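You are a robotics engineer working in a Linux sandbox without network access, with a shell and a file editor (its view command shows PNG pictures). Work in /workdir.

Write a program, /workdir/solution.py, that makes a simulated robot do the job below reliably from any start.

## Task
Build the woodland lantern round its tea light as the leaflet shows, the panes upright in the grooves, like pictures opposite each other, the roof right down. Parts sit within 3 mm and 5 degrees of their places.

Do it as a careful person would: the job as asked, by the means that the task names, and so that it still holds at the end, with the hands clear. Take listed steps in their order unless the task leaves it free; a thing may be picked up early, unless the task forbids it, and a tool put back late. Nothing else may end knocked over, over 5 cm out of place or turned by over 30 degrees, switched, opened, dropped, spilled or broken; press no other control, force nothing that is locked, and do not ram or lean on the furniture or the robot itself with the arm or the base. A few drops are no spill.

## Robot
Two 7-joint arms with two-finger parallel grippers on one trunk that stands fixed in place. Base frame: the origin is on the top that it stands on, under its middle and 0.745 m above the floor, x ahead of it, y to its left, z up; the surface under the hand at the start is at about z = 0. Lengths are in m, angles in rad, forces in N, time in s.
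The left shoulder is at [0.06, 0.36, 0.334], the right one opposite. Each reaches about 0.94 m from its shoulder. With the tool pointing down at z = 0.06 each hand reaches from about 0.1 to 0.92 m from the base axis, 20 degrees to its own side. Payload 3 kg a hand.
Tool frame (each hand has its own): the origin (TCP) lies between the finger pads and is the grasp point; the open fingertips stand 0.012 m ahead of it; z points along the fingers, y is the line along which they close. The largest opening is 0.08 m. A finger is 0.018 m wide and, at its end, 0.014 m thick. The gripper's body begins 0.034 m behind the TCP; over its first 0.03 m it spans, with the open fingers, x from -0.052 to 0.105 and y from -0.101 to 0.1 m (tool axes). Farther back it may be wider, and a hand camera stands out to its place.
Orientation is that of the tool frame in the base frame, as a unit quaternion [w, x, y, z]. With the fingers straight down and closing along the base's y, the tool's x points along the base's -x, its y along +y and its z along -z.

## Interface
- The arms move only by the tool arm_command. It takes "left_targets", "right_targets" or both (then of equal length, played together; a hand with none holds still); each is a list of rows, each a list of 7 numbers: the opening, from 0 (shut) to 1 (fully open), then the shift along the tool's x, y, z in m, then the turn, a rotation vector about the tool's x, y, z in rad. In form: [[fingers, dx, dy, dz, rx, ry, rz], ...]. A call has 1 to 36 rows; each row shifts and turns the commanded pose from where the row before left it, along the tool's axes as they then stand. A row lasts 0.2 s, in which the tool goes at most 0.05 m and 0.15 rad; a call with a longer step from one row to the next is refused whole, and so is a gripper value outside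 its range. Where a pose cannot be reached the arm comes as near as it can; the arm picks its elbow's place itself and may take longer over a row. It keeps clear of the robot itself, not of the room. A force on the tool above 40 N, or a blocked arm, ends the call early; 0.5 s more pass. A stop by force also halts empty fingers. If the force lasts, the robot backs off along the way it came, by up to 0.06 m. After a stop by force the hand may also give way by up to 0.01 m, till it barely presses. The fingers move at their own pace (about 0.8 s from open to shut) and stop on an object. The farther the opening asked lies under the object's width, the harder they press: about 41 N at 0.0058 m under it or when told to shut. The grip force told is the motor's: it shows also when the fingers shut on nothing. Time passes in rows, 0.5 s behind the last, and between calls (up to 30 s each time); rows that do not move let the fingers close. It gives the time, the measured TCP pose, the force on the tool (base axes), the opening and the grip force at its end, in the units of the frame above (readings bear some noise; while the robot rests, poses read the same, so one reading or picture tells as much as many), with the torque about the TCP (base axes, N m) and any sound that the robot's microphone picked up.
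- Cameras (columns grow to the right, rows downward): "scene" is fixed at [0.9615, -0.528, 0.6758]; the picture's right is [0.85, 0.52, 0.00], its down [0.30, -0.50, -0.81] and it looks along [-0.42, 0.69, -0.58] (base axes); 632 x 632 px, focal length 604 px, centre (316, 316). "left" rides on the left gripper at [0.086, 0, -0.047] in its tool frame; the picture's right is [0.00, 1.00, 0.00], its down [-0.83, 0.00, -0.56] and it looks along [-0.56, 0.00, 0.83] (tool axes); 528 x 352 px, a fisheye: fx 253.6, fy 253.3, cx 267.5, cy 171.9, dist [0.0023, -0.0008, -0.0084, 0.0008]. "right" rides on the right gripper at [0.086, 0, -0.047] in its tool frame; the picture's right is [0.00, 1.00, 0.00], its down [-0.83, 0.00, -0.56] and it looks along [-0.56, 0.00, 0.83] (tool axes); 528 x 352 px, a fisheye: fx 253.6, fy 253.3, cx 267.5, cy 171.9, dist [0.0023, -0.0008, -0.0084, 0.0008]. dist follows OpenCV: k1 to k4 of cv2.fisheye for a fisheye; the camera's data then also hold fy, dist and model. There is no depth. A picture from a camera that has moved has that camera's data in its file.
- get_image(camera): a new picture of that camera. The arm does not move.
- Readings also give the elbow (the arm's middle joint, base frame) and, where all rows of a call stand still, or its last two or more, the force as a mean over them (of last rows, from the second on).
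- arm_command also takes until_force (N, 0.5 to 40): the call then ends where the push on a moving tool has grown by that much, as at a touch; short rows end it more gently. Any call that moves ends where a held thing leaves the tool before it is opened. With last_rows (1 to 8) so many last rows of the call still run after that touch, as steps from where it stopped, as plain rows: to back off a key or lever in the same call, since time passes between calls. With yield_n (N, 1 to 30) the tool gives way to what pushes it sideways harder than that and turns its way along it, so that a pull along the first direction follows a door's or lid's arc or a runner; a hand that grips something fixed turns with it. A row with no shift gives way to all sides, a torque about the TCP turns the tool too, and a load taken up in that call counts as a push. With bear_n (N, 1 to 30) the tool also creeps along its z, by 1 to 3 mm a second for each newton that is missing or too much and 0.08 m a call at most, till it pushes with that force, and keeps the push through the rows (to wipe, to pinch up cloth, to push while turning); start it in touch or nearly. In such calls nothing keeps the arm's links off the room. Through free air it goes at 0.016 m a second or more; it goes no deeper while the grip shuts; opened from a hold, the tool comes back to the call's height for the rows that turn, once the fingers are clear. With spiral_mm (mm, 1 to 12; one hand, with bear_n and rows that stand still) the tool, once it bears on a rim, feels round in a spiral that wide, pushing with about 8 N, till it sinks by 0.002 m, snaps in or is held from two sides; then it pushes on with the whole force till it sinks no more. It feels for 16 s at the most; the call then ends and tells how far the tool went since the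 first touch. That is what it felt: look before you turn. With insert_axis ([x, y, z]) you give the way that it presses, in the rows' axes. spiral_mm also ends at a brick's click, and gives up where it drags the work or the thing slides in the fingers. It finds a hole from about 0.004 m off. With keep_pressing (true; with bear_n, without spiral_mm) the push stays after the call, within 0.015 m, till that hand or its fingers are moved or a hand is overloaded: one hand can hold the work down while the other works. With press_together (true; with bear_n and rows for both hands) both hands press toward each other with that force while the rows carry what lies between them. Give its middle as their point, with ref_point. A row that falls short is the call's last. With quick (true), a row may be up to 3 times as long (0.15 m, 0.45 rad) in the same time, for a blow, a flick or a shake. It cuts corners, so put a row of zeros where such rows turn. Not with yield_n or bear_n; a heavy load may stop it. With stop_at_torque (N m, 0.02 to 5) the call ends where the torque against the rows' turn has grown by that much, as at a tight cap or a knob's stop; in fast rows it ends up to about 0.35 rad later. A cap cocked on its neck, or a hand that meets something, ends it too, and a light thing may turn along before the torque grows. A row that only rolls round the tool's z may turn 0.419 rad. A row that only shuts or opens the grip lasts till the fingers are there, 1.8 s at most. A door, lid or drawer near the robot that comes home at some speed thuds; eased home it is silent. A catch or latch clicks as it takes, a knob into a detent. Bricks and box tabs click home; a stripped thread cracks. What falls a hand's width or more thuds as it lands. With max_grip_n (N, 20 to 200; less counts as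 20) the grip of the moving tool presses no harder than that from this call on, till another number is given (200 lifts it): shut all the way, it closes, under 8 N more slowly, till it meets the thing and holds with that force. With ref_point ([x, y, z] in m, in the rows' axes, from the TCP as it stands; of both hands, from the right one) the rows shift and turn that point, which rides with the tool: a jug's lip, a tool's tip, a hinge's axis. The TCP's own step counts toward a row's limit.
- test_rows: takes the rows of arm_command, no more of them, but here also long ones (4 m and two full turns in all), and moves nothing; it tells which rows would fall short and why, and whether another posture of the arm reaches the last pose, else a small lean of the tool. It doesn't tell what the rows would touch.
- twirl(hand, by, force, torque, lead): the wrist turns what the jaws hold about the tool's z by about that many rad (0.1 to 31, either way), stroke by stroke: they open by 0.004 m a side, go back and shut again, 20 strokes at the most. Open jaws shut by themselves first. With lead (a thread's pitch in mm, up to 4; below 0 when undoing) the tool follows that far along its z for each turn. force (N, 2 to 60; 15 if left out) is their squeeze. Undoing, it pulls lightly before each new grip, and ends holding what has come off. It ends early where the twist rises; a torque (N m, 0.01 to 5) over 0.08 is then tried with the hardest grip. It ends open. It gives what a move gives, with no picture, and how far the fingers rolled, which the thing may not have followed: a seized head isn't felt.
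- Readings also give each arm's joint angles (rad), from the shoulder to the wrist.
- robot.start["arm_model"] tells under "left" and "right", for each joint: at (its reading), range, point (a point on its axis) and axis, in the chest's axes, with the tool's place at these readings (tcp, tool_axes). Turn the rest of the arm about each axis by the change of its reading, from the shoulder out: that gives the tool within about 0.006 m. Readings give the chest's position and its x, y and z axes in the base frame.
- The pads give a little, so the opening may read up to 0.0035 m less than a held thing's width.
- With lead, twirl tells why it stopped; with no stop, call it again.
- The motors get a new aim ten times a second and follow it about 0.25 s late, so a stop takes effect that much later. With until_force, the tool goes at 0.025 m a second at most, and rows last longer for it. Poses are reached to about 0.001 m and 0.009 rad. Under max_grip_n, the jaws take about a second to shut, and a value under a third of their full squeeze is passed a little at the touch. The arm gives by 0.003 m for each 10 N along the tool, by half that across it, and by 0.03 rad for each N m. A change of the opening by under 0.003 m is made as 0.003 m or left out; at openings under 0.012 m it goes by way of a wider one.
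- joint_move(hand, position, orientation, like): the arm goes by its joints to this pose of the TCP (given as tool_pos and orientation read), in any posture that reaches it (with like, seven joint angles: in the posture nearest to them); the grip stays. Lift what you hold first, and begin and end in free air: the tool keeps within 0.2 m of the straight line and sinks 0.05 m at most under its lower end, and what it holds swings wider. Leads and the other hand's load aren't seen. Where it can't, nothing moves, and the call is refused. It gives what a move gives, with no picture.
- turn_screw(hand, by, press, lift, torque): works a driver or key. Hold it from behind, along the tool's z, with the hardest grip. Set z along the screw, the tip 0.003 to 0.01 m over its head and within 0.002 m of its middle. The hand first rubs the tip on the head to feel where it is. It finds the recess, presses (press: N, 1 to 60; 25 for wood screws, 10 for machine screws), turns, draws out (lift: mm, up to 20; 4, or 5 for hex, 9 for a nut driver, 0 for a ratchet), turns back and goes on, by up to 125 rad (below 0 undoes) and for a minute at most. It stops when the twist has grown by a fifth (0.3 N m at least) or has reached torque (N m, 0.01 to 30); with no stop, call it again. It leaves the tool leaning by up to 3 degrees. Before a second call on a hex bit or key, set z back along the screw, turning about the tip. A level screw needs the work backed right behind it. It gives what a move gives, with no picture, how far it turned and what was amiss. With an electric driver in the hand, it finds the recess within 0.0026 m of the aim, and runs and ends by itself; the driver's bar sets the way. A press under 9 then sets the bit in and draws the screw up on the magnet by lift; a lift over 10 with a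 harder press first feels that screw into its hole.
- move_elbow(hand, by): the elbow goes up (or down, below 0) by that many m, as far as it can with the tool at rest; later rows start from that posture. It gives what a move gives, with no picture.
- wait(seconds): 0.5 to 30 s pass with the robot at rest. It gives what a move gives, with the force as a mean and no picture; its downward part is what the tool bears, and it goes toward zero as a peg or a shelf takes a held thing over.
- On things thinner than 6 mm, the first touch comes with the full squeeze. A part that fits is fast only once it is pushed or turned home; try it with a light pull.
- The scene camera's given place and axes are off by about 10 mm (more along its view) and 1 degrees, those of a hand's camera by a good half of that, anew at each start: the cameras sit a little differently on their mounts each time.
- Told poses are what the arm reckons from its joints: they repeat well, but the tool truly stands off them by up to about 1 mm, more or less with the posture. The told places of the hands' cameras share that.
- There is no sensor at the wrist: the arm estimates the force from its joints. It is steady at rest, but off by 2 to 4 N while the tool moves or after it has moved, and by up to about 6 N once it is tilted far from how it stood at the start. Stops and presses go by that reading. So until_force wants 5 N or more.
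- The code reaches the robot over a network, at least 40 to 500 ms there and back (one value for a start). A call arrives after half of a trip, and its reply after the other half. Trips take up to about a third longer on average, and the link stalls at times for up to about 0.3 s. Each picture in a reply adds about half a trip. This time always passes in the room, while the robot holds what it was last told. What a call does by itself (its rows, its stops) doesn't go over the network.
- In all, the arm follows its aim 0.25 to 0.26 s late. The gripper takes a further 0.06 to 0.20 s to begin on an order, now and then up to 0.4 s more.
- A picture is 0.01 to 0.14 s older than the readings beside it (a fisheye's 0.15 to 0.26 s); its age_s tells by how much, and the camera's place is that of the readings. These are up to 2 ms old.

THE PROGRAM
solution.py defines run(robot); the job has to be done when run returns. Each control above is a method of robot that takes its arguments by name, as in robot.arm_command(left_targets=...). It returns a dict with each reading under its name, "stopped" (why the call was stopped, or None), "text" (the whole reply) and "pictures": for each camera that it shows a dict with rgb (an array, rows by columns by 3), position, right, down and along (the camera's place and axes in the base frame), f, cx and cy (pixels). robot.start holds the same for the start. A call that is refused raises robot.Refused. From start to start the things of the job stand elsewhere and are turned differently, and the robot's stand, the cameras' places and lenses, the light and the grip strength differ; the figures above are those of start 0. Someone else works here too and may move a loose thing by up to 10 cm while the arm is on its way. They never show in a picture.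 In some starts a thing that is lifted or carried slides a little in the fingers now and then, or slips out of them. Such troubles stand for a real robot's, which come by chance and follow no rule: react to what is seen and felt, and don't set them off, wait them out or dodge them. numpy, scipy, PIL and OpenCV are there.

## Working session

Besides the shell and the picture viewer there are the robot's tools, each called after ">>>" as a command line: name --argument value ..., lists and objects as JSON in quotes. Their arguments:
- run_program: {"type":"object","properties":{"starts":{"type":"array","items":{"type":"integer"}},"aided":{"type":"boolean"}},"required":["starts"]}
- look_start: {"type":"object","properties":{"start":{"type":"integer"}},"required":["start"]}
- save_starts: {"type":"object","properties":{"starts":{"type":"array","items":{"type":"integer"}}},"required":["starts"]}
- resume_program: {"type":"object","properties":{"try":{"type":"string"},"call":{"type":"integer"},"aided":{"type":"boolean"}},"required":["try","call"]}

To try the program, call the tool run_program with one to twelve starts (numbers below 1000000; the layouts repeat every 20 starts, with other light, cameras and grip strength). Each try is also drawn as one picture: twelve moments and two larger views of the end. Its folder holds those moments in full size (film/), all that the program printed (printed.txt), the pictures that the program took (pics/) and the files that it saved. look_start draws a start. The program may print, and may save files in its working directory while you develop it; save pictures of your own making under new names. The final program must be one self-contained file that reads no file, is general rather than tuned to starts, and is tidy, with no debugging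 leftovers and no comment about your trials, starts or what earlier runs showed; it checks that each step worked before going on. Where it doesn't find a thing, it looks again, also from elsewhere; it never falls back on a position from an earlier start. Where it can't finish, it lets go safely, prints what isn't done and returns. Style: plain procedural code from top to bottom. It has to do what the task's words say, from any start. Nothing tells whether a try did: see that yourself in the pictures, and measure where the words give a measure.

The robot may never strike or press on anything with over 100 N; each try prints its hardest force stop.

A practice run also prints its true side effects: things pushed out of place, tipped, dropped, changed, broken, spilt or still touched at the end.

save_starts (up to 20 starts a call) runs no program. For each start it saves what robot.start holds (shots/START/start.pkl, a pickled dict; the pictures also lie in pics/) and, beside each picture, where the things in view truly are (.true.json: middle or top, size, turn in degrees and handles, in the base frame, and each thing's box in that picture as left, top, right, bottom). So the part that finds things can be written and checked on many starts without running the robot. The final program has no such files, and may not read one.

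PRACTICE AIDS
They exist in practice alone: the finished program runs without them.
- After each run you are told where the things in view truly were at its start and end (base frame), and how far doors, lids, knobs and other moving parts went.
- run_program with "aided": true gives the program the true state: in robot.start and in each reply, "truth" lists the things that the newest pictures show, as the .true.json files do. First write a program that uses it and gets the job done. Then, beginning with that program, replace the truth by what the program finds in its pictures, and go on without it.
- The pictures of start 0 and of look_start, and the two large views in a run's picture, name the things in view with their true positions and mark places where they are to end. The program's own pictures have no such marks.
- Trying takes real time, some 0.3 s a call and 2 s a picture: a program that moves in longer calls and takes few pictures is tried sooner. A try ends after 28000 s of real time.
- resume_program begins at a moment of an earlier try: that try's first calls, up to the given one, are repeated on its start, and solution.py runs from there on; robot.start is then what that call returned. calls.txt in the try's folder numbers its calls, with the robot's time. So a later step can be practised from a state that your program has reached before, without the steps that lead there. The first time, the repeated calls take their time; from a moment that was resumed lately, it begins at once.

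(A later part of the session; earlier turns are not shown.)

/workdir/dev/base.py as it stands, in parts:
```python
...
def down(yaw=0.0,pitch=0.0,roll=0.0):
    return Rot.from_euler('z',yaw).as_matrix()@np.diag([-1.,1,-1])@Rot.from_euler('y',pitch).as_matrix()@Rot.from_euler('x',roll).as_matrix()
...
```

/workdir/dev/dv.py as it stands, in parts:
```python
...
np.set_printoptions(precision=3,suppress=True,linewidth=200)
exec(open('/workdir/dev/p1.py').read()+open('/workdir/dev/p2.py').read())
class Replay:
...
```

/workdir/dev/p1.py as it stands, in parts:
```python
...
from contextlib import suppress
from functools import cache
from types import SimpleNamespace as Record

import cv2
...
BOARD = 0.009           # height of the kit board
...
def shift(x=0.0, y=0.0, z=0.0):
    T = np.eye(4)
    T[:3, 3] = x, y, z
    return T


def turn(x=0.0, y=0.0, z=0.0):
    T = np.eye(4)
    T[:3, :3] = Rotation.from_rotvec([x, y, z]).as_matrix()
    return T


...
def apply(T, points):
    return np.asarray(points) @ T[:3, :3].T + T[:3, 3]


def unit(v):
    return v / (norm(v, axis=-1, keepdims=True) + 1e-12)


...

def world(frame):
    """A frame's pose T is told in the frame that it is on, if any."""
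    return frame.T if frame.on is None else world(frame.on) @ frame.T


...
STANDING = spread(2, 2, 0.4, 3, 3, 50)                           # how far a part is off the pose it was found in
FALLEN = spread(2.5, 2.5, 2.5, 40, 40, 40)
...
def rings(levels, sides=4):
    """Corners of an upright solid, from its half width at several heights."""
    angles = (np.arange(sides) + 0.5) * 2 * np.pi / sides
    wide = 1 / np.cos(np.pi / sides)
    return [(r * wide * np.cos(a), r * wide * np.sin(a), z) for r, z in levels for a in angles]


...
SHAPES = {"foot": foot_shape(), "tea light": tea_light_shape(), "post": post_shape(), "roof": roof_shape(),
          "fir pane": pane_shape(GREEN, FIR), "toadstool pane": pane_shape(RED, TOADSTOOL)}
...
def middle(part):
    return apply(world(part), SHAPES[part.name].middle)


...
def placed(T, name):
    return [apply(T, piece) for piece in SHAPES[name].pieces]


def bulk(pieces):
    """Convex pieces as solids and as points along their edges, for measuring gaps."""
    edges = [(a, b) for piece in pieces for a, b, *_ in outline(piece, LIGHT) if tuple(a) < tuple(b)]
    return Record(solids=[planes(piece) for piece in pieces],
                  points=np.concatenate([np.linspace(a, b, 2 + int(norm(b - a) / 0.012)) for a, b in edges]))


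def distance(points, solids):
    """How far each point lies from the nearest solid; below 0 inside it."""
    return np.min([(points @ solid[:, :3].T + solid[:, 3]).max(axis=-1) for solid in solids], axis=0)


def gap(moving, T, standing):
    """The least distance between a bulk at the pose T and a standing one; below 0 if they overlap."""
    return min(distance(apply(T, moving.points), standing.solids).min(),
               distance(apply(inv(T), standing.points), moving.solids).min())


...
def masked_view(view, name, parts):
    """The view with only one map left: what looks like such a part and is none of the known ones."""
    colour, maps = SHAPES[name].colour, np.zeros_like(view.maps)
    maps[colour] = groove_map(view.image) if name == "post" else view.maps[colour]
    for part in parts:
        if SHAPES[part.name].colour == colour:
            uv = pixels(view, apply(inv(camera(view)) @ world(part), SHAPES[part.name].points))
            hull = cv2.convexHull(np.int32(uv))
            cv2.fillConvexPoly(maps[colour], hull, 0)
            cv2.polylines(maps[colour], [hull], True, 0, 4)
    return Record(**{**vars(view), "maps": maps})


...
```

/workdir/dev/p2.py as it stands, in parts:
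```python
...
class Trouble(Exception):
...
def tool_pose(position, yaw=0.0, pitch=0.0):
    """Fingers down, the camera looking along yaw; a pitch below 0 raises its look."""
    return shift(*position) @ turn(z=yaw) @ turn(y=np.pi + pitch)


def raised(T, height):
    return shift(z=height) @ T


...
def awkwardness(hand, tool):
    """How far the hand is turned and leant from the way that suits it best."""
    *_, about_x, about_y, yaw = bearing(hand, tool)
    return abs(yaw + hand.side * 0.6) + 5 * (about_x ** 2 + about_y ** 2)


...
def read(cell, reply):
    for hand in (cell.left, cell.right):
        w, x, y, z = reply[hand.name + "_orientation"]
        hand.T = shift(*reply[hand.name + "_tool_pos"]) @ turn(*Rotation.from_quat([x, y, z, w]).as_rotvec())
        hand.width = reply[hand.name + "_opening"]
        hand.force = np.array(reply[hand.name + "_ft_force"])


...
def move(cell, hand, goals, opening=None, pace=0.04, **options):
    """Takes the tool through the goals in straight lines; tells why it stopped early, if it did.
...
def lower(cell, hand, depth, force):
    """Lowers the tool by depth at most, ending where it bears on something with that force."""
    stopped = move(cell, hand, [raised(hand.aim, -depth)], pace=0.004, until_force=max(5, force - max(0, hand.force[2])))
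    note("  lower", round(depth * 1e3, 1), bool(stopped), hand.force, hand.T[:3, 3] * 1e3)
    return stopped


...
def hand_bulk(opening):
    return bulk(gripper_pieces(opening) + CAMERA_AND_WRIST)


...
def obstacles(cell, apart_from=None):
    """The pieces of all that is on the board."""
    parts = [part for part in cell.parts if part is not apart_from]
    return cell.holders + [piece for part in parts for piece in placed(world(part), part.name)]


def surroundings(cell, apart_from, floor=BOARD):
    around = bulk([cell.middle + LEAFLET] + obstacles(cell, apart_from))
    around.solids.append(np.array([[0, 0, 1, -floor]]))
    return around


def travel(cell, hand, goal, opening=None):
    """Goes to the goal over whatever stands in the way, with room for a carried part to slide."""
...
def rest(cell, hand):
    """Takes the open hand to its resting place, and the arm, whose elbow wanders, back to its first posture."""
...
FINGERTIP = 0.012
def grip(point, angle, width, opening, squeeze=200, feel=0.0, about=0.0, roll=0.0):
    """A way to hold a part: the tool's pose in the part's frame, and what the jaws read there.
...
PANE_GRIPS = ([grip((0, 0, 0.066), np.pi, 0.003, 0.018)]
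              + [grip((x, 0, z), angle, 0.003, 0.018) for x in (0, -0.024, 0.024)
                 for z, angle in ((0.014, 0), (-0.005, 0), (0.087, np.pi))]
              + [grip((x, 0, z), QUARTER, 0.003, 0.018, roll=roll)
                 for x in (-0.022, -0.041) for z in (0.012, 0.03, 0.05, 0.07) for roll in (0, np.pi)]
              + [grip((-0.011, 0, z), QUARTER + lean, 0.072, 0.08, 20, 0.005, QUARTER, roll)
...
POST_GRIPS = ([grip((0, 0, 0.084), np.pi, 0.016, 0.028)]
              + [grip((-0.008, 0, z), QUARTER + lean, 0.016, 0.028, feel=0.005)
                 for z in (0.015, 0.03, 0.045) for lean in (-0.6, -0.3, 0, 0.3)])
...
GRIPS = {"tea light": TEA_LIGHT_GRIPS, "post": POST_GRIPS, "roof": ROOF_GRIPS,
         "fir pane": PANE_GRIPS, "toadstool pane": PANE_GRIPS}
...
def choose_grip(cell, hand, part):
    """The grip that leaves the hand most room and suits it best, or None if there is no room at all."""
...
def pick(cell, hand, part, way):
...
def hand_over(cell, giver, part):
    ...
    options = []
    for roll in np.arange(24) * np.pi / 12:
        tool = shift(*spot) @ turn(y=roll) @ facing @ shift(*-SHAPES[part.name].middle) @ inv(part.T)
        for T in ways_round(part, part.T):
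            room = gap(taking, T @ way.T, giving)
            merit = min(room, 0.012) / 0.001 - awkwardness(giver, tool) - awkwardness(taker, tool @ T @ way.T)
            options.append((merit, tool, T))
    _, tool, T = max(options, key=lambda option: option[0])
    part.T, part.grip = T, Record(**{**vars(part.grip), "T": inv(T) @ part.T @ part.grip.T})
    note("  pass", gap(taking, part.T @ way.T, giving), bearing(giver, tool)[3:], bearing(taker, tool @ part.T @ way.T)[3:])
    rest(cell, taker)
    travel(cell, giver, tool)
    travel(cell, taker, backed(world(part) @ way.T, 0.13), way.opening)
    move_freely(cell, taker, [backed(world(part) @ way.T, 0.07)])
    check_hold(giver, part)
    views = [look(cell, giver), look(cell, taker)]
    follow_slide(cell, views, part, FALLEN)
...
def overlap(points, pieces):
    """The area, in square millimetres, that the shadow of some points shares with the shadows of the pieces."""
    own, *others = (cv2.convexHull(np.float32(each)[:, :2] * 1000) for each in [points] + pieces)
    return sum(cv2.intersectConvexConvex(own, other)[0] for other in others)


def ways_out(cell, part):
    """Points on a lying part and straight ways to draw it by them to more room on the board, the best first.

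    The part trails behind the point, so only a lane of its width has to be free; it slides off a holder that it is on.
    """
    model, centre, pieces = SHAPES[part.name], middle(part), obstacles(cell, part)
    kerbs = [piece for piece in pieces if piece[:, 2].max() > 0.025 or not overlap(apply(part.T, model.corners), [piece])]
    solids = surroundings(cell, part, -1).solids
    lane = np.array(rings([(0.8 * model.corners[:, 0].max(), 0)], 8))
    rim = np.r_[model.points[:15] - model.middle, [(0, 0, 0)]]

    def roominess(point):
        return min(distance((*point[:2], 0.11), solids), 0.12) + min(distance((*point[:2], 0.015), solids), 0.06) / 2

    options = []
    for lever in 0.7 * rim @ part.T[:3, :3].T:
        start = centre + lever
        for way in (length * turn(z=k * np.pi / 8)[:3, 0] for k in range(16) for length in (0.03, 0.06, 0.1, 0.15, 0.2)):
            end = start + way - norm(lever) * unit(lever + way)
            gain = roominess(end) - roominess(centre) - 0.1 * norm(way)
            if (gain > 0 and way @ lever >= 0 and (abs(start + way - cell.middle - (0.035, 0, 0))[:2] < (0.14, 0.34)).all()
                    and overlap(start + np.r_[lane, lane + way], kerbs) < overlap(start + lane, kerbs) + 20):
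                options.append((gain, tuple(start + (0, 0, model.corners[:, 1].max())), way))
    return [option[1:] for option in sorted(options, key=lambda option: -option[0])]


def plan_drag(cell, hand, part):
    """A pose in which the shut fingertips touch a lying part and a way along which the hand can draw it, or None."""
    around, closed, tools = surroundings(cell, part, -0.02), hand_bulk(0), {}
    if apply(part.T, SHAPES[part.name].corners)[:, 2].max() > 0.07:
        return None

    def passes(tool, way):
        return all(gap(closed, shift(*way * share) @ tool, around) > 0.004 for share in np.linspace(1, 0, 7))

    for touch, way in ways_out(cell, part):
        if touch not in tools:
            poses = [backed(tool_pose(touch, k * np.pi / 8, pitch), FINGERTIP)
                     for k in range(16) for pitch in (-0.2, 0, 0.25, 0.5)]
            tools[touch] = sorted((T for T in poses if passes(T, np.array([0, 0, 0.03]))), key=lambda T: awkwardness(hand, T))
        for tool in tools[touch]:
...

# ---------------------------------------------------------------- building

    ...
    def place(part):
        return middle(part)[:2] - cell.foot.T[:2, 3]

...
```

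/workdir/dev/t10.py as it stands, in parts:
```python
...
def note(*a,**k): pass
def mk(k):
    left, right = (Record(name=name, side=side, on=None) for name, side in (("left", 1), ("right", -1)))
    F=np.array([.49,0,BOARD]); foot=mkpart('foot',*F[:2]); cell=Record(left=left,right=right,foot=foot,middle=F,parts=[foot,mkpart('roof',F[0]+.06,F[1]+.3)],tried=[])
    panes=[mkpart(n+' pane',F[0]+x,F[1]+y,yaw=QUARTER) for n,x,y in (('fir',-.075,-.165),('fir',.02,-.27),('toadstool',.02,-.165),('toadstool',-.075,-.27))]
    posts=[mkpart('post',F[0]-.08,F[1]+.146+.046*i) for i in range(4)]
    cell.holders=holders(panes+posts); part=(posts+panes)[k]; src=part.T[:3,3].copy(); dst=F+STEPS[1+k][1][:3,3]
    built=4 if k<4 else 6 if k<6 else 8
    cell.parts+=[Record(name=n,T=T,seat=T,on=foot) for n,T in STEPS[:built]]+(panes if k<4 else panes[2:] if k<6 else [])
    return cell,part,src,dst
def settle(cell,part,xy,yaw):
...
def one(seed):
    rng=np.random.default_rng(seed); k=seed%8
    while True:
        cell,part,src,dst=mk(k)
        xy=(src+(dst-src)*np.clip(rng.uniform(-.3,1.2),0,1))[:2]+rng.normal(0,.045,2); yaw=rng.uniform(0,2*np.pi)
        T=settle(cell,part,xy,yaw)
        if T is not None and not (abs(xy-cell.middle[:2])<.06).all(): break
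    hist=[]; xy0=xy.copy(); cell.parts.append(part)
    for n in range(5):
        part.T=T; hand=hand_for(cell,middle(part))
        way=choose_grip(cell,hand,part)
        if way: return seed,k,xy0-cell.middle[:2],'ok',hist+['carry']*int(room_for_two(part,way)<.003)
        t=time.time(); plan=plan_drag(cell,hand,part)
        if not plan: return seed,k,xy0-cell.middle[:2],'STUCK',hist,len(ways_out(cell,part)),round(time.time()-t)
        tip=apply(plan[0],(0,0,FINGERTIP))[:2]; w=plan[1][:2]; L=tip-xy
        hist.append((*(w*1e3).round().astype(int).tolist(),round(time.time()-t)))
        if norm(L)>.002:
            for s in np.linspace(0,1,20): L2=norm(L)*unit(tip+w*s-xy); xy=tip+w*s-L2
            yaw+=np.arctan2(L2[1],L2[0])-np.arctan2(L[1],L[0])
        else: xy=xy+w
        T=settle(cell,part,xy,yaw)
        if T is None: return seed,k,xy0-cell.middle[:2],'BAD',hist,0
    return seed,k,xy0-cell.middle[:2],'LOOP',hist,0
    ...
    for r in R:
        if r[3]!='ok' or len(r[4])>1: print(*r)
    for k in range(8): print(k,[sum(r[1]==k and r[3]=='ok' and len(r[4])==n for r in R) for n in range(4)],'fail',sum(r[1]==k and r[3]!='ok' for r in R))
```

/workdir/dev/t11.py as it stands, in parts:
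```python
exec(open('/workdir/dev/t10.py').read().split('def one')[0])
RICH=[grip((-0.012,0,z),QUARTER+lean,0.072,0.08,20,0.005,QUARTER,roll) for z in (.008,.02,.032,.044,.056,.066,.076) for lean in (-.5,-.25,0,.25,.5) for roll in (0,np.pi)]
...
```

```bash
cd /workdir && python3 - <<'E'
s=open('dev/p2.py').read()
def rep(a,b):
    global s
    assert s.count(a)==1,(s.count(a),a)
    s=s.replace(a,b)
a=s.index('def ways_out('); b=s.index('# ---------------------------------------------------------------- building')
s=s[:a]+'''def ways_out(cell, part):
    """Points on a lying part and straight ways to draw it by them to more room on the board, the best first.

    The part trails behind the point, so only a lane of its width has to be free.
    """
    half, centre = SHAPES[part.name].corners.max(axis=0) * (1, 1, 0.5), middle(part)
    pieces, solids = obstacles(cell, part), surroundings(cell, part, -1).solids
    lane = np.array(rings([(0.8 * half[0], 0)], 8))

    def roominess(point):
        return min(distance((*point[:2], 0.11), solids), 0.12) + min(distance((*point[:2], 0.015), solids), 0.06) / 2

    options = []
    for x, z in np.ndindex(3, 3):
        lever = part.T[:3, :3] @ (np.maximum(half - 0.018, 0) * (x - 1, 0, z - 1))
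        start = centre + lever
        for k, length in product(range(16), (0.03, 0.06, 0.1, 0.15, 0.2)):
            way = length * turn(z=k * np.pi / 8)[:3, 0] + (0, 0, BOARD + half[1] - start[2])
            gain = roominess(start + way - norm(lever) * unit(lever + way)) - roominess(centre) - 0.1 * length
            on_board = (abs(start + way - cell.middle - (0.035, 0, 0))[:2] < (0.14, 0.34)).all()
            if gain > 0 and on_board and way[:2] @ lever[:2] >= 0:
                if overlap(start + np.r_[lane, lane + way], pieces) < overlap(start + lane, pieces) + 20:
                    options.append((gain, tuple(start + (0, 0, half[1])), way))
    return [option[1:] for option in sorted(options, key=lambda option: -option[0])]


def touching_poses(hand, point):
    """The poses in which the edge of the shut fingertips rests on a point, those that suit the hand first."""
    tools = [tool_pose(point, k * np.pi / 8, pitch) @ shift(0.009 * np.sign(pitch), 0, -FINGERTIP)
             for k in range(16) for pitch in (-0.2, 0, 0.25, 0.5)]
    return sorted(tools, key=lambda tool: awkwardness(hand, tool))


def plan_drag(cell, hand, part):
    """A pose in which the fingertips touch a lying part and a way along which the hand can draw it, or None."""
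    corners = apply(part.T, SHAPES[part.name].corners)
    if corners[:, 2].max() > 0.07:
        return None
    cell = altered(cell, holders=[piece for piece in cell.holders if not overlap(corners, [piece])])    # it slides off those
    around, tools = surroundings(cell, part, -0.02), {}

    def passes(tool, way):
        return all(gap(hand_bulk(0), shift(*way * share) @ tool, around) > 0.004 for share in np.linspace(1, 0, 7))

    for touch, way in ways_out(cell, part):
        if touch not in tools:
            tools[touch] = [tool for tool in touching_poses(hand, touch) if passes(tool, np.array([0, 0, 0.03]))]
        for tool in tools[touch]:
            if passes(tool, way):
                return tool, way
    return None


def drag(cell, hand, part, tool, way):
    """Sets the fingertips on a part and draws it slowly along, for as long as they stay on it."""
    travel(cell, hand, raised(tool, 0.03), 0)
    move(cell, hand, [raised(tool, 0.012)])
    lower(cell, hand, 0.025, 6)
    move(cell, hand, 8 * [hand.aim], bear_n=6)
    legs = round(norm(way) / 0.025)
    for _ in range(legs):
        stopped = move(cell, hand, [shift(*way / legs) @ hand.aim], pace=0.003, bear_n=6)
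        note("  dragged", way * 1e3, _, legs, stopped, hand.force, apply(hand.T, hand_bulk(0).points)[:, 2].min() * 1e3)
        if stopped or apply(hand.T, hand_bulk(0).points)[:, 2].min() < BOARD + SHAPES[part.name].corners[:, 1].max():
            break
    hand.aim = hand.T


def hand_for(cell, point):
    return cell.left if point[1] > cell.foot.T[1, 3] else cell.right


def movable(cell, part):
    """Upright parts that may be moved for a fallen part's sake, each with the tool's pose for setting it down.

    A built post can go back to where it came from, and a toadstool pane into the stand that a fir pane has left.
    """
    built = [other for other in cell.parts if other.name == part.name and other.on is cell.foot]
    if part.name == "post":
        return [(post, post.source) for post in built]
    panes = [pane for pane in cell.parts if pane.name == "toadstool pane" and pane.on is None and pane.loose is STANDING]
    return [(pane, fir.source) for pane in panes for fir in built
            if all(norm((other.T - fir.source)[:2, 3]) > 0.02 for other in panes)]


def in_the_way(cell, hand, part):
    """The nearest movable part and its new place, if the hand could get at the fallen part without those."""
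    moves, solids = movable(cell, part), bulk(placed(part.T, part.name)).solids
    bare = altered(cell, parts=[other for other in cell.parts if all(other is not each for each, _ in moves)])
    if moves and (choose_grip(bare, hand, part) or plan_drag(bare, hand, part)):
        return min(moves, key=lambda each: distance(apply(world(each[0]), (0, 0, 0.03)), solids))
    return None


def move_aside(cell, part, place):
    hand = hand_for(cell, place[:3, 3])
    cell.current, part.T, part.on, part.loose = part, world(part), None, STANDING
    way = choose_grip(cell, hand, part)
    note("  aside", part.name, place[:3, 3] * 1e3)
    if way:
        pick(cell, hand, part, way)
        part.source = place     # it is set down there when the hands are cleared


def make_room(cell, hand, part):
    """Draws a fallen part into the open, or else moves what is in the way; tells whether it could."""
    plan = plan_drag(cell, hand, part)
    obstacle = None if plan else in_the_way(cell, hand, part)
    if not plan and not obstacle:
        return False
    rest(cell, cell.left)
    rest(cell, cell.right)
    if plan:
        drag(cell, hand, part, *plan)
    else:
        move_aside(cell, *obstacle)
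    return True


'''+s[b:]
rep('''Record(**{**vars(part.grip), "T": inv(T) @ part.T @ part.grip.T})''','''altered(part.grip, T=inv(T) @ part.T @ part.grip.T)''')
open('dev/p2.py','w').write(s)
s=open('dev/p1.py').read()
rep('''Record(**{**vars(view), "maps": maps})''','''altered(view, maps=maps)''')
rep('''def world(frame):''','''def altered(record, **changes):
    return Record(**{**vars(record), **changes})


def world(frame):''')
rep("from functools import cache\n","from functools import cache\nfrom itertools import product\n")
open('dev/p1.py','w').write(s)
s=open('dev/t10.py').read()
s=s.replace("    return cell,part,src,dst","""    for p in cell.parts:
        if p.on is foot and p.name=='post': p.source=posts[3].T@POST_GRIPS[0].T
        if p.on is foot and p.name=='fir pane' and k<6: p.source=panes[5-k].T@PANE_GRIPS[0].T
        p.loose=STANDING
    part.loose=FALLEN
    return cell,part,src,dst""")
s=s.replace("        if not plan: return","""        ob=None if plan else in_the_way(cell,hand,part)
        if ob:
            hist.append('aside'); ob[0].on=None; ob[0].T=ob[1]@inv(GRIPS[ob[0].name][0].T); continue
        if not plan: return""").replace("for n in range(5)","for n in range(7)").replace("or len(r[4])>1","or len(r[4])>3")
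open('dev/t10.py','w').write(s)
E
time OMP_NUM_THREADS=1 OPENBLAS_NUM_THREADS=1 python3 dev/t10.py 200
```

```text
13 5 [-0.099  0.042] STUCK [] 0 2
40 0 [-0.096 -0.036] STUCK [] 3 1
53 5 [-0.034 -0.092] STUCK ['aside'] 23 2
60 4 [-0.085 -0.098] STUCK ['aside', (0, -60, 1)] 9 1
76 4 [-0.102 -0.078] STUCK [] 0 1
84 4 [-0.063 -0.14 ] STUCK ['aside'] 6 1
97 1 [-0.121  0.17 ] BAD [(21, 21, 1)] 0
106 2 [-0.126  0.236] BAD [(21, 21, 1)] 0
132 4 [-0.099  0.021] STUCK [] 0 2
148 4 [-0.069 -0.109] STUCK [(-11, -28, 1)] 0 2
181 5 [-0.02  -0.093] STUCK ['aside'] 18 2
0 [10, 6, 5, 3] fail 1
1 [19, 4, 1, 0] fail 1
2 [19, 3, 0, 2] fail 1
3 [19, 6, 0, 0] fail 0
4 [0, 12, 4, 4] fail 5
5 [9, 13, 0, 0] fail 3
6 [14, 11, 0, 0] fail 0
7 [14, 10, 0, 1] fail 0
real	2m7.891s
user	4m7.537s
sys	0m0.188s
```

```bash
cd /workdir && ls && ls dev && wc -l dev/p1.py dev/p2.py dev/tail.py && cat dev/mk.sh && cat dev/tail.py && cat dev/exp1.py
```

```text
dev
pics
runs
shots
solution.py
start0
base.py
core.py
dv.py
endv.py
ev.py
exp1.py
exp2.py
exp3.py
exp4.py
exp5.py
fallen.pkl
fp.py
fq.py
fs.py
m0.pkl
mk.sh
mont.py
moved.py
ov.py
p1.py
p1_v1.py
p1_v2.py
p2.py
p2_v1.py
p2_v2.py
posts.pkl
show.py
sm.sh
st.py
t1.py
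t10.py
t11.py
t12.py
t2.py
t3.py
t4.py
t5.py
t6.py
t7.py
t8.py
t9.py
tail.py
tl.py
tr.py
vis0.py
z.py
  546 dev/p1.py
  900 dev/p2.py
   35 dev/tail.py
 1481 total
cd /workdir; cat dev/p1.py dev/p2.py > dev/core.py; cat dev/core.py dev/tail.py > solution.py; python3 -c "exec(open('solution.py').read())"


# ---- development wrapper
import pickle as _pickle, sys as _sys, traceback as _tb, time as _time
_run = run
DRAWN = {}; DROP = []
def note(*a, draw=None):
    print('%3d' % len(_REC.log), *[np.array2string(x, precision=2 if abs(x).max() <= 1 else 1, suppress_small=True, max_line_width=200).replace('  ', ' ').replace('  ', ' ').replace('[ ', '[') if isinstance(x, np.ndarray) else x for x in a], flush=True)
    if draw:
        views, targets, parts = draw
        idx = {id(p): i for i, p in enumerate(parts)}
        DRAWN[len(_REC.log)] = ([(v.index, v.T, v.mount.T) for v in views], [(t.name, world(t)) for t in targets], [(p.name, world(p)) for p in parts if not any(p is t for t in targets)])
_look = look
def look(cell, hand):
    v = _look(cell, hand); v.index = len(_REC.log) - 1; return v
class _Rec:
    def __init__(s, r): s.r = r; s.log = [('start', {}, r.start)]; s.start = r.start; s.Refused = r.Refused
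    def __getattr__(s, k):
        def f(**kw):
            if k == 'arm_command' and DROP:
                frac, width = DROP.pop(); key = [a for a in kw if a.endswith('_targets')][0]; rows = [list(r) for r in kw[key]]
                n = int(frac * len(rows)); rows = rows[:n + 3]
                for r in rows[n:]: r[0] = min(1, (width + 0.008) / 0.08)
                s.r.arm_command(**{key: rows + [[rows[-1][0]] + [0] * 6] * 2})
                out = dict(s.r.arm_command(**{key: [[0] * 7]})); out['stopped'] = 'injected drop'
                s.log.append((k, kw, out)); note('NOTE injected drop', n, len(kw[key])); return out
            out = getattr(s.r, k)(**kw); s.log.append((k, kw, out)); return out
        return f
def run(robot):
    rec = _Rec(robot); old = _sys.stdout; _sys.stdout = open('log.txt', 'w'); globals()['_REC'] = rec; t = _time.process_time()
    try: _run(rec)
    except Exception: _tb.print_exc(file=_sys.stdout)
    finally:
        _pickle.dump(DRAWN, open('drawn.pkl', 'wb')); _pickle.dump(rec.log, open('log.pkl', 'wb')); _sys.stdout.close(); _sys.stdout = old
        print(''.join(open('log.txt').readlines()[-2:])[-300:], 'calls', len(rec.log), 'cpu', round(_time.process_time() - t))

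PLAN = globals().get('PLAN', {'post': 1, 'pane': 1, 'roof': 0.3, 'tea light': 0.3})
_set_in = set_in
_state = {}
def set_in(cell, hand, part, seat):
    if 'rng' not in _state:
        rng = _state['rng'] = np.random.default_rng(int(abs(cell.robot.start['left_tool_pos'][0]) * 1e6) + int(cell.robot.start['pictures']['left']['rgb'].sum()))
        _state['at'] = {k: (rng.integers(4) if k in ('post', 'pane') else 0) if rng.random() < p else -1 for k, p in PLAN.items()}; _state['n'] = {}
    kind = 'pane' if part.name.endswith('pane') else part.name
    n = _state['n'][kind] = _state['n'].get(kind, -1) + 1
    if n == _state['at'][kind]: DROP.append((_state['rng'].random() * 0.9, part.grip.width))
    _set_in(cell, hand, part, seat)
```

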